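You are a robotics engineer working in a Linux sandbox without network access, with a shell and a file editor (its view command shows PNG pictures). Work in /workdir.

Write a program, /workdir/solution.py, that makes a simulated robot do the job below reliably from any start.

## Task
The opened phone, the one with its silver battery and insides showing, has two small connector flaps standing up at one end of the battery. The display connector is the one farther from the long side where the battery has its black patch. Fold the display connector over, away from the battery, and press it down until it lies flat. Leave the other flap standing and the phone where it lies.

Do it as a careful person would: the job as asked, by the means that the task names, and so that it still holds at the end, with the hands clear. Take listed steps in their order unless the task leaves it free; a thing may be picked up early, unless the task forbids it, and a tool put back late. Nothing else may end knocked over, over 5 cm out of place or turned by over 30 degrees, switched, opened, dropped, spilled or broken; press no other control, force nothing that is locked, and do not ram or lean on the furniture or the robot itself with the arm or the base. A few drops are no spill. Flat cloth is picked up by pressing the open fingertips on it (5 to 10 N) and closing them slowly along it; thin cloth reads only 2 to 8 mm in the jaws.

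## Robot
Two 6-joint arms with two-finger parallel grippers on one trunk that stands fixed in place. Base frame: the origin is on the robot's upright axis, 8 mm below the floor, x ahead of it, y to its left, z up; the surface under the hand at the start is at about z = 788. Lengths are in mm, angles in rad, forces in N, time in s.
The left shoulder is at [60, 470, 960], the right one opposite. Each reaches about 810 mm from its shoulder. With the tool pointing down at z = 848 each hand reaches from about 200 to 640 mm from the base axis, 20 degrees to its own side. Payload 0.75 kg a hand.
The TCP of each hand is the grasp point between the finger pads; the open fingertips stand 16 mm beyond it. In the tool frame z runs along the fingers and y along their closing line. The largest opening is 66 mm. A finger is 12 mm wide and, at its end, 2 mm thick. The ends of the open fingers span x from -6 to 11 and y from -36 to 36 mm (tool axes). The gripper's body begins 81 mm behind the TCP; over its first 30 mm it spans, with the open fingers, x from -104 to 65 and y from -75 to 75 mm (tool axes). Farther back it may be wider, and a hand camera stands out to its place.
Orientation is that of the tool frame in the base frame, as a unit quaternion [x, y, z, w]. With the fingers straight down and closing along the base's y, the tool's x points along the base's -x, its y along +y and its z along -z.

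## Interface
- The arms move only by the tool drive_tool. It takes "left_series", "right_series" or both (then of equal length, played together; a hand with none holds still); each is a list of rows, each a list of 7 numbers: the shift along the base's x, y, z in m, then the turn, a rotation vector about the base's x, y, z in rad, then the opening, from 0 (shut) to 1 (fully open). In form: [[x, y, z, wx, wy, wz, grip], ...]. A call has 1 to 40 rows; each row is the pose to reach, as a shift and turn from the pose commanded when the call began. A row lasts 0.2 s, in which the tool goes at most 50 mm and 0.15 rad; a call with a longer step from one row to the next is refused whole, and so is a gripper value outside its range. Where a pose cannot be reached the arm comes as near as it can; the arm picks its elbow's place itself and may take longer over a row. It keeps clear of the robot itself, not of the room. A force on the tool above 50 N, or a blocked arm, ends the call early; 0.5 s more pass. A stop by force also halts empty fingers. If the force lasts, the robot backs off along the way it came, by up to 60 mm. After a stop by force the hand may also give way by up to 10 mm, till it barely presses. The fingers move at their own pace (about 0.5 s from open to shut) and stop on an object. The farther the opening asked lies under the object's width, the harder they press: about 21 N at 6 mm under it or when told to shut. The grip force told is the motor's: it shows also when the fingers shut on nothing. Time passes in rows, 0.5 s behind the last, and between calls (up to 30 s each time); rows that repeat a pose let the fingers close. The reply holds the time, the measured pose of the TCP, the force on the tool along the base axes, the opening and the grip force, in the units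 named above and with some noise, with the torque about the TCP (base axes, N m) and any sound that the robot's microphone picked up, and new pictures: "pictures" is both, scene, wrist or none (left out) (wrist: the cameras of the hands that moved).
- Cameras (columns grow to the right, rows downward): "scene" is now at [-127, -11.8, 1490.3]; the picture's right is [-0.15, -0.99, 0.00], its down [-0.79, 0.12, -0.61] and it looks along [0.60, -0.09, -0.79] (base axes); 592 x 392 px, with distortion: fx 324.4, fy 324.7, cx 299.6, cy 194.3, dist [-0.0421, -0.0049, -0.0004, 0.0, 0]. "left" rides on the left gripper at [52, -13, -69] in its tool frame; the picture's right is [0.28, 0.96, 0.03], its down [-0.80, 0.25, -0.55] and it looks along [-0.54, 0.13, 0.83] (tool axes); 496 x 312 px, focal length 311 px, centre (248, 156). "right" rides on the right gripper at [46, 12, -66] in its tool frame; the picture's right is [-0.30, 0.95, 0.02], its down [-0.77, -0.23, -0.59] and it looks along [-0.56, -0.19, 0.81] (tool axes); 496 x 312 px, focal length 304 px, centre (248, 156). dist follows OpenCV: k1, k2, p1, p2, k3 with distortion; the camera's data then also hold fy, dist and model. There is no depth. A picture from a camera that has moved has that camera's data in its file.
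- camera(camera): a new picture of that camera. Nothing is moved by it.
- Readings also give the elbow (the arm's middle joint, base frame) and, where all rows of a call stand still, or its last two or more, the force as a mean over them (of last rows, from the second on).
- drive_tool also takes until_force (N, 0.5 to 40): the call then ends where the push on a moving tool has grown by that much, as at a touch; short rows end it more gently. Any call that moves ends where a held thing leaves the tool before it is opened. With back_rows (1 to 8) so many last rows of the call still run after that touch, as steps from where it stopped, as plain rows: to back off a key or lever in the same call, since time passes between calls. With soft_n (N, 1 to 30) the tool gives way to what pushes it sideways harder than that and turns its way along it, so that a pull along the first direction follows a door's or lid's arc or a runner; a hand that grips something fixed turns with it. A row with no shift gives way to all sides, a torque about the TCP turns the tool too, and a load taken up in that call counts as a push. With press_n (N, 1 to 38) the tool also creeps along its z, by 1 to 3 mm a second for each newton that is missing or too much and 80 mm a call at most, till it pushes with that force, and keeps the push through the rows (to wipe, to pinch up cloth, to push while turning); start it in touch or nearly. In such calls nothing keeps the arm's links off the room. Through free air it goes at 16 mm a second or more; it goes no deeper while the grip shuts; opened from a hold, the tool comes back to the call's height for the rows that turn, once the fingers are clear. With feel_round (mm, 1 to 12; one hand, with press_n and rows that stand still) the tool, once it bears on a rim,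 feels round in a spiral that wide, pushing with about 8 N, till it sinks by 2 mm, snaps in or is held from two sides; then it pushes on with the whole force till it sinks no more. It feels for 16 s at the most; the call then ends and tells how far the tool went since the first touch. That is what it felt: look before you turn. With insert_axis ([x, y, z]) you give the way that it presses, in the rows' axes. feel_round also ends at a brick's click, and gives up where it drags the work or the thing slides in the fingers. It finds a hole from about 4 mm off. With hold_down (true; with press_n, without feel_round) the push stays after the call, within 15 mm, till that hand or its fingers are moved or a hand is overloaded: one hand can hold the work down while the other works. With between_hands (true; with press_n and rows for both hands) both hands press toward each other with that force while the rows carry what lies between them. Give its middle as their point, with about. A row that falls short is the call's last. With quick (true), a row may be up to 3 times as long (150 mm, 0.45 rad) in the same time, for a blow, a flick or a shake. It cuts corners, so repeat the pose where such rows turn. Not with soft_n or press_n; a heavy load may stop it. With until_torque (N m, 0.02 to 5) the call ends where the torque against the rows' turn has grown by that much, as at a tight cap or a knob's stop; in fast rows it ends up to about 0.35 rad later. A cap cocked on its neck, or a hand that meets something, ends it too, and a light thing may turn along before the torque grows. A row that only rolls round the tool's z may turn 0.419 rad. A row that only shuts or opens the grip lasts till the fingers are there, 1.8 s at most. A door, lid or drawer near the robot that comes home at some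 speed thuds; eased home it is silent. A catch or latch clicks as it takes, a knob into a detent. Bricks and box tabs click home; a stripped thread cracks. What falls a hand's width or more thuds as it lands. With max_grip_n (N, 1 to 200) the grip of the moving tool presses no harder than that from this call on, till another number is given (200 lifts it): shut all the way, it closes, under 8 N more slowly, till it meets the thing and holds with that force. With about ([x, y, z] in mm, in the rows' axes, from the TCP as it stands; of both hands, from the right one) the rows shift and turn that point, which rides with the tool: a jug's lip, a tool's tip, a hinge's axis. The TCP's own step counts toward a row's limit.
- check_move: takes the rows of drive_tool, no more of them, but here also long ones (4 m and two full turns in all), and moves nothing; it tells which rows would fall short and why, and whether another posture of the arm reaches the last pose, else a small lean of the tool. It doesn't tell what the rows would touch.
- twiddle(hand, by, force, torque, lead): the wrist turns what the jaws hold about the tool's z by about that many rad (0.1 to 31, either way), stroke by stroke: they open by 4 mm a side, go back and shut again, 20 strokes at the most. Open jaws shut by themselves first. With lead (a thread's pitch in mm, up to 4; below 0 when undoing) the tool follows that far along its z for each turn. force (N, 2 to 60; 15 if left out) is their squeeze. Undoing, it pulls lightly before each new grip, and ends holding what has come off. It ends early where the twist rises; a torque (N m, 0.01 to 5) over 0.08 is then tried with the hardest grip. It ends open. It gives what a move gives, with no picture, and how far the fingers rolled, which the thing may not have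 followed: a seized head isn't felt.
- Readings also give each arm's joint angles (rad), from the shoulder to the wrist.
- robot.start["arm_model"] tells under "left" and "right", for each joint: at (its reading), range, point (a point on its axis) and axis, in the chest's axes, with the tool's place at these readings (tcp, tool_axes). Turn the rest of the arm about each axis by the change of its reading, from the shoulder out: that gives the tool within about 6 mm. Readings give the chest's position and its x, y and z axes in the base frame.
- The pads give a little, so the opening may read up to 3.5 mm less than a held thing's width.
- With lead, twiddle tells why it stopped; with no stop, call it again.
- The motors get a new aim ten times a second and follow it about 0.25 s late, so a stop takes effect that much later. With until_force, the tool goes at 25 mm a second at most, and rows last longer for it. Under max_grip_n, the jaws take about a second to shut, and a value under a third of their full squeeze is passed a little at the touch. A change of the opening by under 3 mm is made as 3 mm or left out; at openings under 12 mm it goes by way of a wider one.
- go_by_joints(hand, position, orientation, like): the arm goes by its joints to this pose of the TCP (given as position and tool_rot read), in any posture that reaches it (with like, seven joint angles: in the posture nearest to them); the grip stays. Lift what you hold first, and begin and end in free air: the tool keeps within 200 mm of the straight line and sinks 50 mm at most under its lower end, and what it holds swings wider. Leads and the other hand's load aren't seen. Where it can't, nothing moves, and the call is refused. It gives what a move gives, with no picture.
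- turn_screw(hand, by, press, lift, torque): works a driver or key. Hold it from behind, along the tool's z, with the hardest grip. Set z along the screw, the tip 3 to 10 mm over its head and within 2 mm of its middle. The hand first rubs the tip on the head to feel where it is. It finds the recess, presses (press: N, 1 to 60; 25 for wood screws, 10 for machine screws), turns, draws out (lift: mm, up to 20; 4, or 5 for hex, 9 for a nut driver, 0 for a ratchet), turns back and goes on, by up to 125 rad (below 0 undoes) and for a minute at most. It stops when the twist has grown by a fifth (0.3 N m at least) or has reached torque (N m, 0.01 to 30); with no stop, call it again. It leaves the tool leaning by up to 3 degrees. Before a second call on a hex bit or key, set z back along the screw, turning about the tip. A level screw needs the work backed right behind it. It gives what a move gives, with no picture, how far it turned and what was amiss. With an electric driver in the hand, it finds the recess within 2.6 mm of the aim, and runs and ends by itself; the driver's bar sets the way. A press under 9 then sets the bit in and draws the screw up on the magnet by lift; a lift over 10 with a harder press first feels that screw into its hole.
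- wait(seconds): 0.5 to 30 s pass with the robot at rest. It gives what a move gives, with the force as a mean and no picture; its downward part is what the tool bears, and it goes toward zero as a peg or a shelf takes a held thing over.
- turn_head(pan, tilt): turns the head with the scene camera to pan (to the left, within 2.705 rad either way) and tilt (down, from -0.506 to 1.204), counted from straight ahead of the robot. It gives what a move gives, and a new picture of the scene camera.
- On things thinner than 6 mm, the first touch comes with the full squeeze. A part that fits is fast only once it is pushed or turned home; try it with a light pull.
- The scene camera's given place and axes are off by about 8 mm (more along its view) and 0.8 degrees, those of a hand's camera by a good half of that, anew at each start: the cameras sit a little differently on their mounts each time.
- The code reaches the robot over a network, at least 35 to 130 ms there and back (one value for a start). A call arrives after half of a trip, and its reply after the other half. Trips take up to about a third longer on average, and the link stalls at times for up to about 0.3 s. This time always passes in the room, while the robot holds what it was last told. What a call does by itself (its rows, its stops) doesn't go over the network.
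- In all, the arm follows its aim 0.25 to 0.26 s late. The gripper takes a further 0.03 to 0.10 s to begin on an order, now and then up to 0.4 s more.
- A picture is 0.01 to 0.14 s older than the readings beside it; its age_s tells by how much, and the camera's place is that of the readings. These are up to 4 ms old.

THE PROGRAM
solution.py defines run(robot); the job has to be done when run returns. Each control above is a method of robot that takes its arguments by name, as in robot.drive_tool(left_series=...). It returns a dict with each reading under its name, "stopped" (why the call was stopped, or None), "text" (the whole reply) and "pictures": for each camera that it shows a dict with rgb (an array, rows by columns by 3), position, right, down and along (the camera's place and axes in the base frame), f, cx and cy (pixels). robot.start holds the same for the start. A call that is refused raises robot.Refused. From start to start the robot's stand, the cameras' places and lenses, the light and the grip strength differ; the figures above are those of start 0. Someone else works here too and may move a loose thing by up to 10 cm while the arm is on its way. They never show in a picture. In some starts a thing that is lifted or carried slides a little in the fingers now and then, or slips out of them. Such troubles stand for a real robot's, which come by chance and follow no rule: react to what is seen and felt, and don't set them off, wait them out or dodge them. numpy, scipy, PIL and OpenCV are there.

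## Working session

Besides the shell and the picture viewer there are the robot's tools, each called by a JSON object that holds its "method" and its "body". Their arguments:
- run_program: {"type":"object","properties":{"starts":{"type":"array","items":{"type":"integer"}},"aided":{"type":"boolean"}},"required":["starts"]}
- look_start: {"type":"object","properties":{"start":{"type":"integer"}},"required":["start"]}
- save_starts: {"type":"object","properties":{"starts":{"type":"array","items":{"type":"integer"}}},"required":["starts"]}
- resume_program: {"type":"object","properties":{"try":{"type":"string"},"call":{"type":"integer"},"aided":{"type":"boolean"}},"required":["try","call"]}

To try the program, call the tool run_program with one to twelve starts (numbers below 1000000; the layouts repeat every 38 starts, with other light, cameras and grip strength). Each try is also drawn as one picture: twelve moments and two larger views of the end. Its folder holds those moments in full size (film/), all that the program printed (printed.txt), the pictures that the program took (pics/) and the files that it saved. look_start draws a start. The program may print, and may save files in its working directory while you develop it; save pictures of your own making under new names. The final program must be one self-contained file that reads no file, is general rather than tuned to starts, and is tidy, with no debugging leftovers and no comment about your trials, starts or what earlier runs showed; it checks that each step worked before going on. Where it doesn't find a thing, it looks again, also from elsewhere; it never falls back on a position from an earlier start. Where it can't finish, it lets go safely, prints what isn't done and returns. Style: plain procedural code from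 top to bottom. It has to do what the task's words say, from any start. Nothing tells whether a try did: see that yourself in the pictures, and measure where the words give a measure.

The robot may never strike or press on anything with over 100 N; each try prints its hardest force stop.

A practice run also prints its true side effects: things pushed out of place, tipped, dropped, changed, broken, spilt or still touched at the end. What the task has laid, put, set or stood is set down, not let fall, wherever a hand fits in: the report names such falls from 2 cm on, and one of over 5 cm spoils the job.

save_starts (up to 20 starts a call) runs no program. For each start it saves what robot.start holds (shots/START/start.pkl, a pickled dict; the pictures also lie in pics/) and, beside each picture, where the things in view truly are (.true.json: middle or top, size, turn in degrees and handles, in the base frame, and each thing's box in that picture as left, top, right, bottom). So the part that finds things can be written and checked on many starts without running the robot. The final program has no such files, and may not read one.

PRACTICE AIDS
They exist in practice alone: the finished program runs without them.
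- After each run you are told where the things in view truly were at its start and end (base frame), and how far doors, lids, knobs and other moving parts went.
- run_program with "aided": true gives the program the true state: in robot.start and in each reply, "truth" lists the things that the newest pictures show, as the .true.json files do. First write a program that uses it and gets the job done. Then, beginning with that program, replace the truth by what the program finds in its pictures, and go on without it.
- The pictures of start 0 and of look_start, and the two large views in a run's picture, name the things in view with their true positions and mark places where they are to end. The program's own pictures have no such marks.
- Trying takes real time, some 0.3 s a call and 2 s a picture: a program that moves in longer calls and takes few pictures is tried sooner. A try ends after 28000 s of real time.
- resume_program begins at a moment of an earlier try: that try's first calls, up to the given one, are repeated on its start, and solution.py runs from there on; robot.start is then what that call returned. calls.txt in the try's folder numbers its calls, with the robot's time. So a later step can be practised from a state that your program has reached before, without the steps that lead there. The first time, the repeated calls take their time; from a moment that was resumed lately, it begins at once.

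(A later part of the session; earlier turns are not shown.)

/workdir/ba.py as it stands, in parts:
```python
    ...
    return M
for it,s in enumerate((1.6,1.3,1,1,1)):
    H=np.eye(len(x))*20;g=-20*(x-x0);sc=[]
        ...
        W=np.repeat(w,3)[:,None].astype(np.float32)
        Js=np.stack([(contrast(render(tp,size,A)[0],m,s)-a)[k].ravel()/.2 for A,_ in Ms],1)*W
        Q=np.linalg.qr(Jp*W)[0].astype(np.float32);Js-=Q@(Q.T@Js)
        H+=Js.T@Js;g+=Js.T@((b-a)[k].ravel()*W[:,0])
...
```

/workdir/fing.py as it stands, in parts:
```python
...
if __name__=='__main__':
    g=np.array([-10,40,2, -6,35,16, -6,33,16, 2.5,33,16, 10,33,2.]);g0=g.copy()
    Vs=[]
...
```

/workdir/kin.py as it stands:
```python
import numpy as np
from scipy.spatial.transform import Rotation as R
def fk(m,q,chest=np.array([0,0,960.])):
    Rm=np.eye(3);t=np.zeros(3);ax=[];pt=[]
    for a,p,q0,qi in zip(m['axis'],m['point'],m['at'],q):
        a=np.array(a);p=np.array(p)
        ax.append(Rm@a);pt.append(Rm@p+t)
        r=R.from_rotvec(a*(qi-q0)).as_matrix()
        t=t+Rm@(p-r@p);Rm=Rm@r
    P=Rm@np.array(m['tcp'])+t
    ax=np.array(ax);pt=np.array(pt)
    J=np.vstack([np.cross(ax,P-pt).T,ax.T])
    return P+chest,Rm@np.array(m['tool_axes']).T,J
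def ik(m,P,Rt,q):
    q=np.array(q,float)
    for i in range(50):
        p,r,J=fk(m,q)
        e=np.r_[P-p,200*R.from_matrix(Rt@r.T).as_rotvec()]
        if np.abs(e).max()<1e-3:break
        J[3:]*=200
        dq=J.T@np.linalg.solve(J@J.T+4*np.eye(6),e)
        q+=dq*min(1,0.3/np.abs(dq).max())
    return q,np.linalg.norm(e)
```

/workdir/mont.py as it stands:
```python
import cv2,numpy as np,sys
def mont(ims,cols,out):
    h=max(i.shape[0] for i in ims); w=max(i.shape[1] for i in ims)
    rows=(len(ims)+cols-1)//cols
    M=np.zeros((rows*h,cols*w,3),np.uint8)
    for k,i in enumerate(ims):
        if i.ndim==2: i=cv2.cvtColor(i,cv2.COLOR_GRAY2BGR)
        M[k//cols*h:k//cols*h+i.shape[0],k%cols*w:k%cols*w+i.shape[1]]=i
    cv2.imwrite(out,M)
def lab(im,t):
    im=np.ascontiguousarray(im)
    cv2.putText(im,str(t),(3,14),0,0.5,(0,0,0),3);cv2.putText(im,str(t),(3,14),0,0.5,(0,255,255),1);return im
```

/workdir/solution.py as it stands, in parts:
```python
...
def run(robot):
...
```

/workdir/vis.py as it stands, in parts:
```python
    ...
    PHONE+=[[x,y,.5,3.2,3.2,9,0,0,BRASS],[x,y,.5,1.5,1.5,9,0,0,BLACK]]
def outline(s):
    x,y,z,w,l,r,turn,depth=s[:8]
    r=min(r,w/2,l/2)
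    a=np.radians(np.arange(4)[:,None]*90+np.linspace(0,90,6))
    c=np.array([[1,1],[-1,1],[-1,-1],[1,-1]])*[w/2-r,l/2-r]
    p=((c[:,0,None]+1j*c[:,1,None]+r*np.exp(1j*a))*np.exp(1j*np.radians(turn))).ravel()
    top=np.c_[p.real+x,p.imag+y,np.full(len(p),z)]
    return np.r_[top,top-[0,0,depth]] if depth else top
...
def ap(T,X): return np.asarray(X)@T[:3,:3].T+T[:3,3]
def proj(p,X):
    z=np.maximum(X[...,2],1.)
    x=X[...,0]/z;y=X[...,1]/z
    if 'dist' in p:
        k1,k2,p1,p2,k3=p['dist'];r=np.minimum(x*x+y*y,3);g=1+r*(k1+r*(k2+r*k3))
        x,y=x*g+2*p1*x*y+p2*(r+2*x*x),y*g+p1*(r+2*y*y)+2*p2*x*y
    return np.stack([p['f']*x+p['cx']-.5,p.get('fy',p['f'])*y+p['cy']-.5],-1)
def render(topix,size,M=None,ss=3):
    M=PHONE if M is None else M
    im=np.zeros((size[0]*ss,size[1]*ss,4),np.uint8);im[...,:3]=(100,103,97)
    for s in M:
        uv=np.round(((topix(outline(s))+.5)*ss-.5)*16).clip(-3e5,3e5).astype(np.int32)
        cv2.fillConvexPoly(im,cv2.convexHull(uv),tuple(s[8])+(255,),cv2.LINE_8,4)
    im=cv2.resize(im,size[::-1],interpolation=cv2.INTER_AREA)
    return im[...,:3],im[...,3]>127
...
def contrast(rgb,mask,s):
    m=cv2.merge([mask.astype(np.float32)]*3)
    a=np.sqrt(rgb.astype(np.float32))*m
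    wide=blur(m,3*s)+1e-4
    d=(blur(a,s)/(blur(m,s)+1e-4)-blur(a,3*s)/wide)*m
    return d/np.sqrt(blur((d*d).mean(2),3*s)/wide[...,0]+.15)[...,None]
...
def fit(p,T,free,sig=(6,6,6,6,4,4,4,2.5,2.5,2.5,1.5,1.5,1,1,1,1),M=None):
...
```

View /workdir/v/a.png

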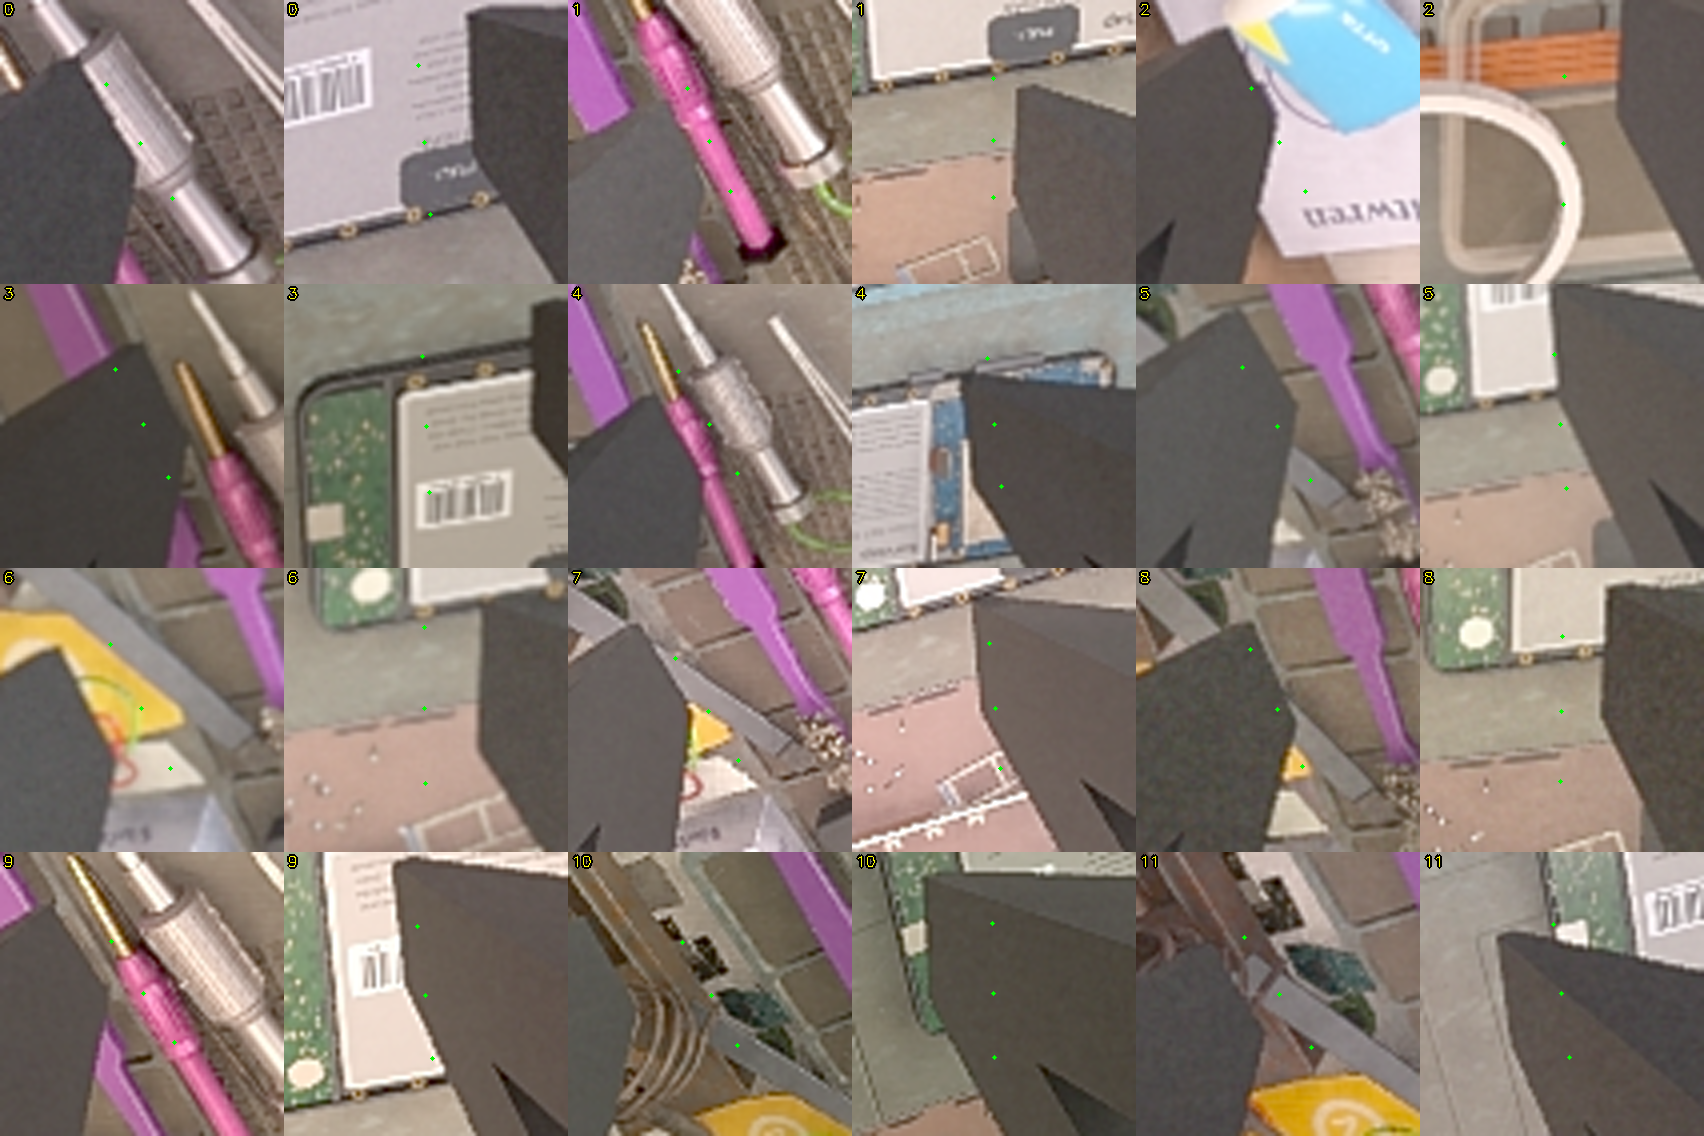

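```bash
cd /workdir; sed -i 's/g=np.array(\[-10,40,2, -6,35,16, -6,33,16, 2.5,33,16, 10,33,2.\])/g=np.array([11,40,2, 7,35,16, 7,33,16, -2,33,16, -6,33,2.])/; s/v\[4\]>.3/v[4]>.2+.03*it/' fing.py; OMP_NUM_THREADS=1 python3 fing.py; cat ba.log
```

```text
76 0.1268583658250098 [12.68 38.55  2.01  9.41 33.32 16.27  9.43 32.85 16.32 -0.62 32.74 16.15 -4.37 33.41  1.93] [ 0.073  0.129 -0.67  -0.001 -0.     0.   ] [2.751 2.614 5.502 0.003 0.005 0.006] [ 7.1  7.6 13.6  0.   0.   0. ]
75 0.11739679466793718 [12.49 38.12  2.    9.64 33.43 14.59  9.65 32.91 14.63 -0.39 32.74 14.31 -3.58 33.32  2.14] [ 0.083 -0.745  1.029 -0.    -0.     0.001] [2.811 2.652 5.5   0.003 0.004 0.007] [ 7.5  8.4 16.   0.   0.   0. ]
72 0.11446411329419515 [12.54 38.21  2.    9.64 33.5  14.77  9.65 32.92 14.8  -0.37 32.75 14.51 -3.58 33.31  2.08] [ 0.079 -0.547  0.557 -0.001 -0.001  0.   ] [2.657 2.684 5.181 0.003 0.004 0.006] [ 5.9  8.2 13.   0.   0.   0. ]
66 0.11282059223145498 [12.61 38.13  2.    9.82 33.55 14.32  9.83 32.92 14.35 -0.2  32.76 14.06 -3.28 33.3   2.12] [ 0.153 -0.759  0.895 -0.001 -0.001  0.   ] [2.707 2.652 5.135 0.002 0.004 0.006] [ 5.8  8.4 13.5  0.   0.   0. ]
66 0.1117563503459303 [12.6  38.17  2.    9.81 33.57 14.35  9.82 32.92 14.38 -0.21 32.76 14.09 -3.27 33.29  2.12] [ 0.145 -0.743  0.876 -0.001 -0.     0.   ] [2.715 2.655 5.137 0.002 0.004 0.006] [ 5.8  8.4 13.5  0.   0.   0. ]
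```

View /workdir/v/a.png

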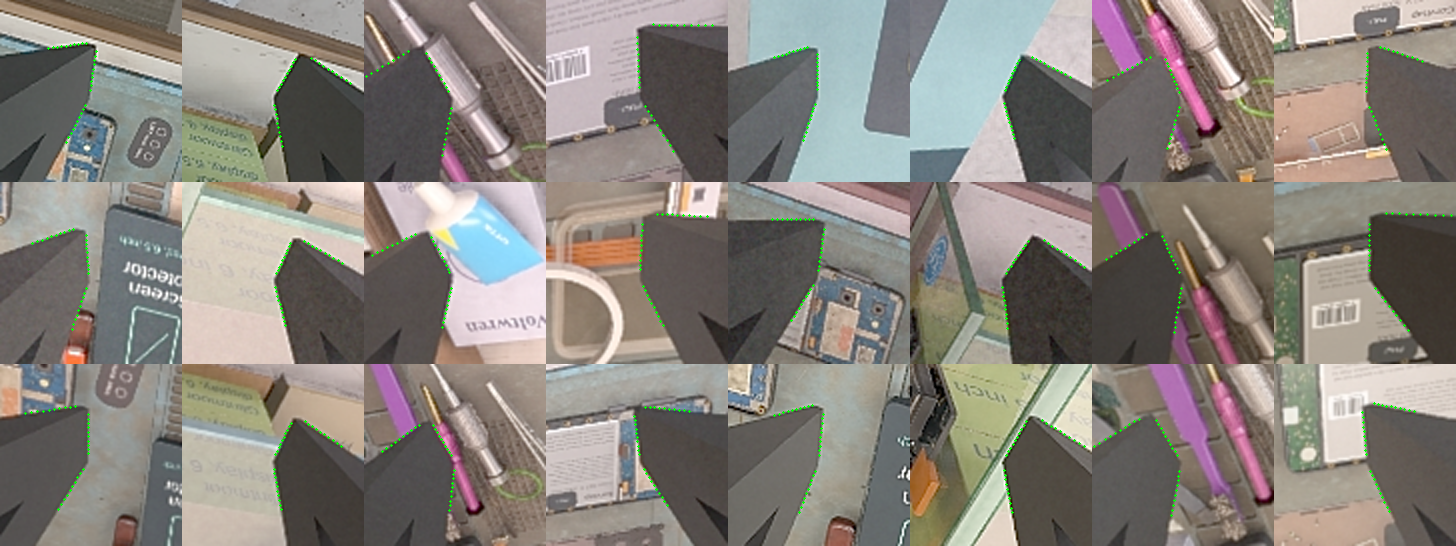

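```bash
cd /workdir; cat > t4.py <<'E'
from kin import *
import pickle
np.set_printoptions(suppress=True,linewidth=200)
L=pickle.load(open('runs/004_start8/log.pkl','rb'));m=L[0]['arm_model']['right']
E=[];Tq=[]
for r in L[1:]:
    q=np.array(r['right_joint angles']);p,Rm,J=fk(m,q);J[:3]/=1000
    q2,_=ik(m,np.array(r['right_position']),R.from_quat(r['right_tool_rot']).as_matrix(),q)
    Tq.append(J.T@np.r_[r['right_contact_force'],r['right_wrist_torque']]);E.append(q-r['cmd'][2])
    if len(E)<12: print((p-r['right_position']).round(1),((q2-q)*1000).round(1),(E[-1]*1000).round(),Tq[-1].round(2))
E=np.array(E)[10:];Tq=np.array(Tq)[10:]
for j in (0,1,3,4,5,6):
    k,c=np.polyfit(E[:,j],Tq[:,j],1);print(j,round(k,1),'zero at',round(-c/k*1000,1),'corr',np.corrcoef(E[:,j],Tq[:,j])[0,1].round(3),Tq[:,j].min().round(2),Tq[:,j].max().round(2))
E
python3 t4.py; cat ba.log; top -bn1 | head -10
```

```text
[ 0.3 -0.2  0.4] [ 0.5  0.3  0.   1.   1.4 -1.3 -1.2] [  3. -19.   0.  10.  -6.  -7.   9.] [ 0.92 -3.03  0.   -2.01  0.46  0.08 -0.06]
[-0.2  0.1 -0.3] [-0.5  0.1  0.  -1.7 -1.8  2.7  2.1] [ -0. -17.   0.  15.  -2. -10.   7.] [-0.34 -2.62  0.   -1.66  0.14 -0.   -0.05]
[0.1 0.2 0.2] [-0.3  0.1  0.   0.4 -0.   0.6  2.1] [  0. -19.   0.  29.  -1. -11.   1.] [ 1.29 -0.04  0.    4.06 -0.43  2.85 -0.15]
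[0.1 0.2 0.6] [-0.4  1.3  0.  -0.6  0.1  1.7  1.2] [  0. -20.   0.  28.   0. -21.   3.] [ 0.52  0.52  0.    4.69 -0.48  2.53  0.01]
[1.  0.1 0.7] [ 1.1 -0.2  0.   2.5  1.2 -0.9 -1.8] [ -6.  27.   0.   8.  29.  -1. -29.] [-0.03  2.04  0.   -2.87 -0.07 -2.02 -0.08]
[ 0.1 -0.1  0.5] [ 0.3  1.   0.   0.  -0.3 -0.7  3.5] [ -7.   8.   0.   3.  56.  21. -57.] [ 0.13  1.09  0.    1.68 -0.16  0.62 -0.12]
[0.2 0.4 0.3] [-0.4 -0.4  0.   1.8  1.3 -0.9 -0.7] [  6.  27.   0.  16. -40.  -9.  36.] [ 0.27  3.44  0.    0.24 -0.1  -0.79 -0.13]
[-0.3  0.5 -0.2] [-1.3 -1.3  0.   1.7  2.  -1.3 -2.5] [  8.  -9.   0.   5. -52.  21.  51.] [-0.57  0.57  0.    4.85 -0.04  2.63  0.05]
[-0.3 -0.2 -0.1] [-0.   0.9  0.  -1.9 -0.5  0.8  0.9] [  4.   9.   0.  27.   2. -18.   8.] [ 0.55  2.95  0.    2.95 -0.47  0.8  -0.06]
[-0.7  0.1  0.1] [-1.   0.6  0.  -0.5  0.3 -1.1  0.2] [ -1. -17.   0.  19.   5. -11.   2.] [-0.12 -1.13  0.    0.87 -0.    0.81  0.09]
[-0.   0.1  0.1] [-0.4  0.2  0.  -0.2  0.6  0.8  0.5] [ -2. -18.   0.  14.  -1.  -5.   1.] [-0.35 -2.82  0.   -2.13  0.16 -0.27 -0.1 ]
0 40.5 zero at 7.6 corr 0.127 -2.19 1.65
1 83.5 zero at -1.7 corr 0.653 -3.39 5.12
3 464.5 zero at 18.9 corr 0.944 -4.58 4.93
4 -66.1 zero at 1.4 corr -0.606 -0.54 0.48
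5 -264.4 zero at -11.7 corr -0.731 -2.98 2.71
6 -6.6 zero at -3.2 corr -0.39 -0.14 0.11
top - 21:29:10 up 58 min,  0 users,  load average: 2.20, 1.08, 0.45
Tasks: 89 total, 2 running, 87 sleep, 0 d-sleep, 0 stopped, 0 zombie
%Cpu(s): 50.0 us,  4.8 sy,  0.0 ni, 40.5 id,  0.0 wa,  0.0 hi,  0.0 si,  4.8 st 
MiB Mem :   3983.7 total,   3293.3 free,    530.5 used,    377.7 buff/cache     
MiB Swap:      0.0 total,      0.0 free,      0.0 used.   3453.2 avail Mem 

  PID USER      PR  NI    VIRT    RES    SHR S  %CPU  %MEM     TIME+ COMMAND
 1611 agent     20   0  688840 236904  47732 R  98.0   5.8   1:39.44 python3.13
 1680 agent     20   0    8484   5564   3312 R   4.9   0.1   0:00.01 top
    1 root      10 -10   64452  12644  10128 S   0.0   0.3   0:08.84 process_a+
```

```bash
cd /workdir; while pgrep -f ba.py >/dev/null && [ $SECONDS -lt 560 ]; do sleep 5; [ $(wc -l < ba.log) -gt 20 ] && break; done; cat ba.log
```

```text
0 0.5497815792377179 0.5061242830244796 2.6347375020982913
```

```bash
cd /workdir; cat ba.log; pkill -f "python3 ba.py"; sleep 1; cat > t5.py <<'E'
from vis import *
import pickle,time
M,V,x=pickle.load(open('ba.pkl','rb'))
p,T,free,_=V[-1]
import cProfile,pstats
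cProfile.run('fit(p,T,free)','o.prof');pstats.Stats('o.prof').sort_stats('tottime').print_stats(8)
E
python3 t5.py | tail -16
```

```text
0 0.5497815792377179 0.5061242830244796 2.6347375020982913
         80259 function calls in 2.035 seconds

   Ordered by: internal time
   List reduced from 109 to 8 due to restriction <8>

   ncalls  tottime  percall  cumtime  percall filename:lineno(function)
      208    0.933    0.004    0.933    0.004 {GaussianBlur}
      115    0.241    0.002    0.241    0.002 {method 'reduce' of 'numpy.ufunc' objects}
        1    0.163    0.163    2.033    2.033 /workdir/vis.py:73(fit)
       16    0.143    0.009    0.199    0.012 /workdir/vis.py:90(jac)
       16    0.124    0.008    0.286    0.018 /workdir/vis.py:54(render)
       32    0.065    0.002    0.980    0.031 /workdir/vis.py:63(contrast)
       16    0.043    0.003    0.043    0.003 {resize}
```

```bash
cd /workdir; python3 - <<'E'
s=open('vis.py').read()
s=s.replace("def outline(s):\n    x,y,z,w,l,r,turn,depth=s[:8]","import functools\ndef outline(s): return _outline(tuple(s[:8]))\n@functools.lru_cache(5000)\ndef _outline(s):\n    x,y,z,w,l,r,turn,depth=s[:8]")
open('vis.py','w').write(s)
s=open('ba.py').read()
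old=s[s.index("        Js=np.stack("):s.index("        Q=np.linalg.qr")]
new='''        cols=[]
        for A,_ in Ms:
            ch=np.concatenate([tp(outline(u)) for u,u0 in zip(A,M) if u!=u0])
            lo=np.maximum(ch.min(0)-10,0).astype(int);hi=np.minimum(ch.max(0)+10,size[::-1]).astype(int)
            D=np.zeros(size+(3,),np.float32)
            if (hi-lo).min()>12:
                sl=np.s_[lo[1]:hi[1],lo[0]:hi[0]];sz=(int(hi[1]-lo[1]),int(hi[0]-lo[0]))
                if m[sl].sum()>50:
                    use=[i for i,bb in enumerate(BB) if (bb[1]>lo-2).all() and (bb[0]<hi+2).all()]
                    f=lambda MM:contrast(render(lambda X:tp(X)-lo,sz,[MM[i] for i in use],4)[0],m[sl],s)
                    D[sl]=(f(A)-f(_))/.4
            cols.append(D.reshape(-1,3)[kk].ravel())
        Js=np.stack(cols,1)*W
'''
s=s.replace(old,"        BB=[(lambda u:(u.min(0),u.max(0)))(tp(outline(u))) for u in M];kk=np.flatnonzero(k)\n"+new)
s=s.replace("for it,s in enumerate((1.6,1.3,1,1,1)):","_,V,x=pickle.load(open('ba.pkl','rb'))\nfor it,s in enumerate((1.5,1.3,1,1,1)):")
open('ba.py','w').write(s)
E
time OMP_NUM_THREADS=1 OPENBLAS_NUM_THREADS=1 timeout 570 python3 ba.py
```

```text
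0 0.6013391109613272 0.4034434858879475 1.489464035650517
1 0.635255196919808 0.24287792652914053 1.114300002058868
2 0.649685073357362 0.19842599994257962 0.8524607902865137
3 0.6531087481058561 0.13599238982597156 0.7535799053227417
4 0.6564729901460501 0.12135614397121167 0.7951868493823366
[  8.  -20.5   0.   72.  161.    8.    0.    0. ] (55, 52, 52)
[  8.01 -90.79   0.89  66.49  16.59   2.     0.     0.  ] (50, 90, 50)
[  8.13 -96.71   0.75   9.14   7.7    0.     0.     0.  ] (190, 175, 150)
[ 32.4  -88.64   1.21   8.14   8.14   9.     0.     0.  ] (190, 175, 150)
[ 8.3   6.8  -1.73 68.44 11.96  4.    0.    0.  ] (110, 105, 100)
[ 8.7   8.59 -1.33 58.35 12.24  0.    1.8   0.  ] (45, 85, 125)
[ 8.25 34.49 -1.33 68.88 42.24  0.    1.8   0.  ] (45, 85, 125)
[  8.  -40.5   2.   62.   79.    2.    0.    0. ] (215, 212, 210)
[  8.   -40.5    2.    59.29  75.56   1.     0.     0.  ] (150, 148, 148)
[  7.24 -66.3    2.    13.03  20.18   0.     0.     0.  ] (215, 212, 210)
[  7.91 -66.26   2.     8.32  16.59   0.     0.     0.  ] (110, 105, 100)
[ 32.37 -40.68   2.28  12.66  22.05   3.     0.     0.  ] (55, 52, 52)
[15.11 23.1   0.42 41.3  21.95  0.    1.8   0.  ] (190, 175, 150)
[18.5  28.43  0.42 19.9   8.24  0.    1.8   0.  ] (200, 120, 90)
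[ 9.24 42.58  0.23  4.95 16.55  0.    1.8   0.  ] (190, 175, 150)
[27.05 45.15  0.55 15.61 12.47  0.    1.8   0.  ] (190, 175, 150)
[27.2  45.43  0.55 12.87  9.74  0.    1.8   0.  ] (110, 105, 100)
[-0.35 45.95 -0.03  4.37  4.37  9.    0.    0.  ] (190, 175, 150)
[-13.52  25.56   0.31  12.51  10.87   0.     1.8    0.  ] (190, 175, 150)
[-11.94  23.19   0.93  11.55  10.6    0.     1.8    3.  ] (55, 52, 52)
[-12.71  23.15   0.93   9.03   9.03   9.     0.     0.  ] (85, 80, 80)
[-12.71  23.15   0.93   4.77   4.77   9.     0.     0.  ] (25, 25, 25)
[-12.67  45.16   1.52   9.09   8.48   0.     1.8    3.  ] (55, 52, 52)
[-12.6   45.22   1.52   8.71   8.71   9.     0.     0.  ] (85, 80, 80)
[-12.6   45.22   1.52   4.03   4.03   9.     0.     0.  ] (25, 25, 25)
[-25.26  41.48  -5.51  14.17   0.94   2.78   1.21 -23.29  11.59  40.05  12.28 -23.49  53.3   38.9   53.71  -0.19]
real	1m48.241s
user	1m44.871s
sys	0m3.685s
```

```bash
cd /workdir; sed -i 's/enumerate((1.5,1.3,1,1,1))/enumerate((1,1,1,1,1,1,1,1))/' ba.py; OMP_NUM_THREADS=1 OPENBLAS_NUM_THREADS=1 timeout 500 python3 ba.py; cat > t6.py <<'E'
from vis import *
from mont import *
import pickle
M,V,x=pickle.load(open('ba.pkl','rb'))
ims=[]
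for k in (-10,-5,-2):
    p,T,free,_=V[k];size=p['rgb'].shape[:2]
    im,m=render(lambda X:proj(p,ap(T,X)),size,M)
    c=tuple(proj(p,ap(T,[5,20,0])))
    for a in (p['rgb'],im): ims.append(cv2.resize(cv2.getRectSubPix(np.ascontiguousarray(a[...,::-1]),(200,170),c),None,fx=3,fy=3,interpolation=cv2.INTER_CUBIC))
mont(ims[::2]+ims[1::2],3,'v/a.png')
E
python3 t6.py
```

```text
0 0.6568512641466581 0.12168377072166352 0.8333198460638476
1 0.6583555157368 0.11891340280274579 0.7855320529358311
2 0.6580518575815054 0.1220127996940831 0.8197980967184414
3 0.6588156475470617 0.11854736308194075 0.7817385333606535
4 0.6586314944120554 0.11312850171523522 0.7931729481041959
5 0.6590636716439173 0.12449180505611436 0.822448444286571
6 0.6590826419683603 0.1216535262877028 0.7370877742083315
7 0.6593522933813242 0.1218179169206569 0.7551768646306544
[  8.  -20.5   0.   72.  161.    8.    0.    0. ] (55, 52, 52)
[  8.03 -90.81   0.87  66.5   16.58   2.     0.     0.  ] (50, 90, 50)
[  8.12 -96.57   0.74   9.11   7.3    0.     0.     0.  ] (190, 175, 150)
[ 32.37 -88.77   1.17   8.23   8.23   9.     0.     0.  ] (190, 175, 150)
[ 8.36  7.7  -1.81 68.7  13.68  4.    0.    0.  ] (110, 105, 100)
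[ 8.64  8.57 -1.53 58.12 12.18  0.    1.8   0.  ] (45, 85, 125)
[ 8.14 34.41 -1.53 69.36 41.85  0.    1.8   0.  ] (45, 85, 125)
[  8.  -40.5   2.   62.   79.    2.    0.    0. ] (215, 212, 210)
[  8.   -40.5    2.    59.29  75.6    1.     0.     0.  ] (150, 148, 148)
[  7.17 -66.23   2.    13.02  20.35   0.     0.     0.  ] (215, 212, 210)
[  7.96 -66.22   2.     8.4   16.7    0.     0.     0.  ] (110, 105, 100)
[ 32.47 -40.7    2.19  12.67  22.1    3.     0.     0.  ] (55, 52, 52)
[15.24 23.05  0.39 41.26 21.94  0.    1.8   0.  ] (190, 175, 150)
[18.52 28.43  0.39 19.94  8.26  0.    1.8   0.  ] (200, 120, 90)
[ 9.28 42.61  0.21  4.94 16.61  0.    1.8   0.  ] (190, 175, 150)
[27.06 45.15  0.52 15.59 12.37  0.    1.8   0.  ] (190, 175, 150)
[27.23 45.41  0.52 12.79  9.77  0.    1.8   0.  ] (110, 105, 100)
[-0.26 45.97  0.02  4.34  4.34  9.    0.    0.  ] (190, 175, 150)
[-13.51  25.58   0.31  12.61  10.89   0.     1.8    0.  ] (190, 175, 150)
[-11.9   23.22   0.85  11.5   10.63   0.     1.8    3.  ] (55, 52, 52)
[-12.69  23.23   0.85   9.08   9.08   9.     0.     0.  ] (85, 80, 80)
[-12.69  23.23   0.85   4.8    4.8    9.     0.     0.  ] (25, 25, 25)
[-12.63  45.17   1.55   9.06   8.56   0.     1.8    3.  ] (55, 52, 52)
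[-12.61  45.19   1.55   8.82   8.82   9.     0.     0.  ] (85, 80, 80)
[-12.61  45.19   1.55   4.09   4.09   9.     0.     0.  ] (25, 25, 25)
[-25.27  41.45  -5.54  14.19   0.97   2.79   1.22 -23.26  11.61  40.14  12.25 -23.88  53.48  39.01  53.42  -0.22]
```

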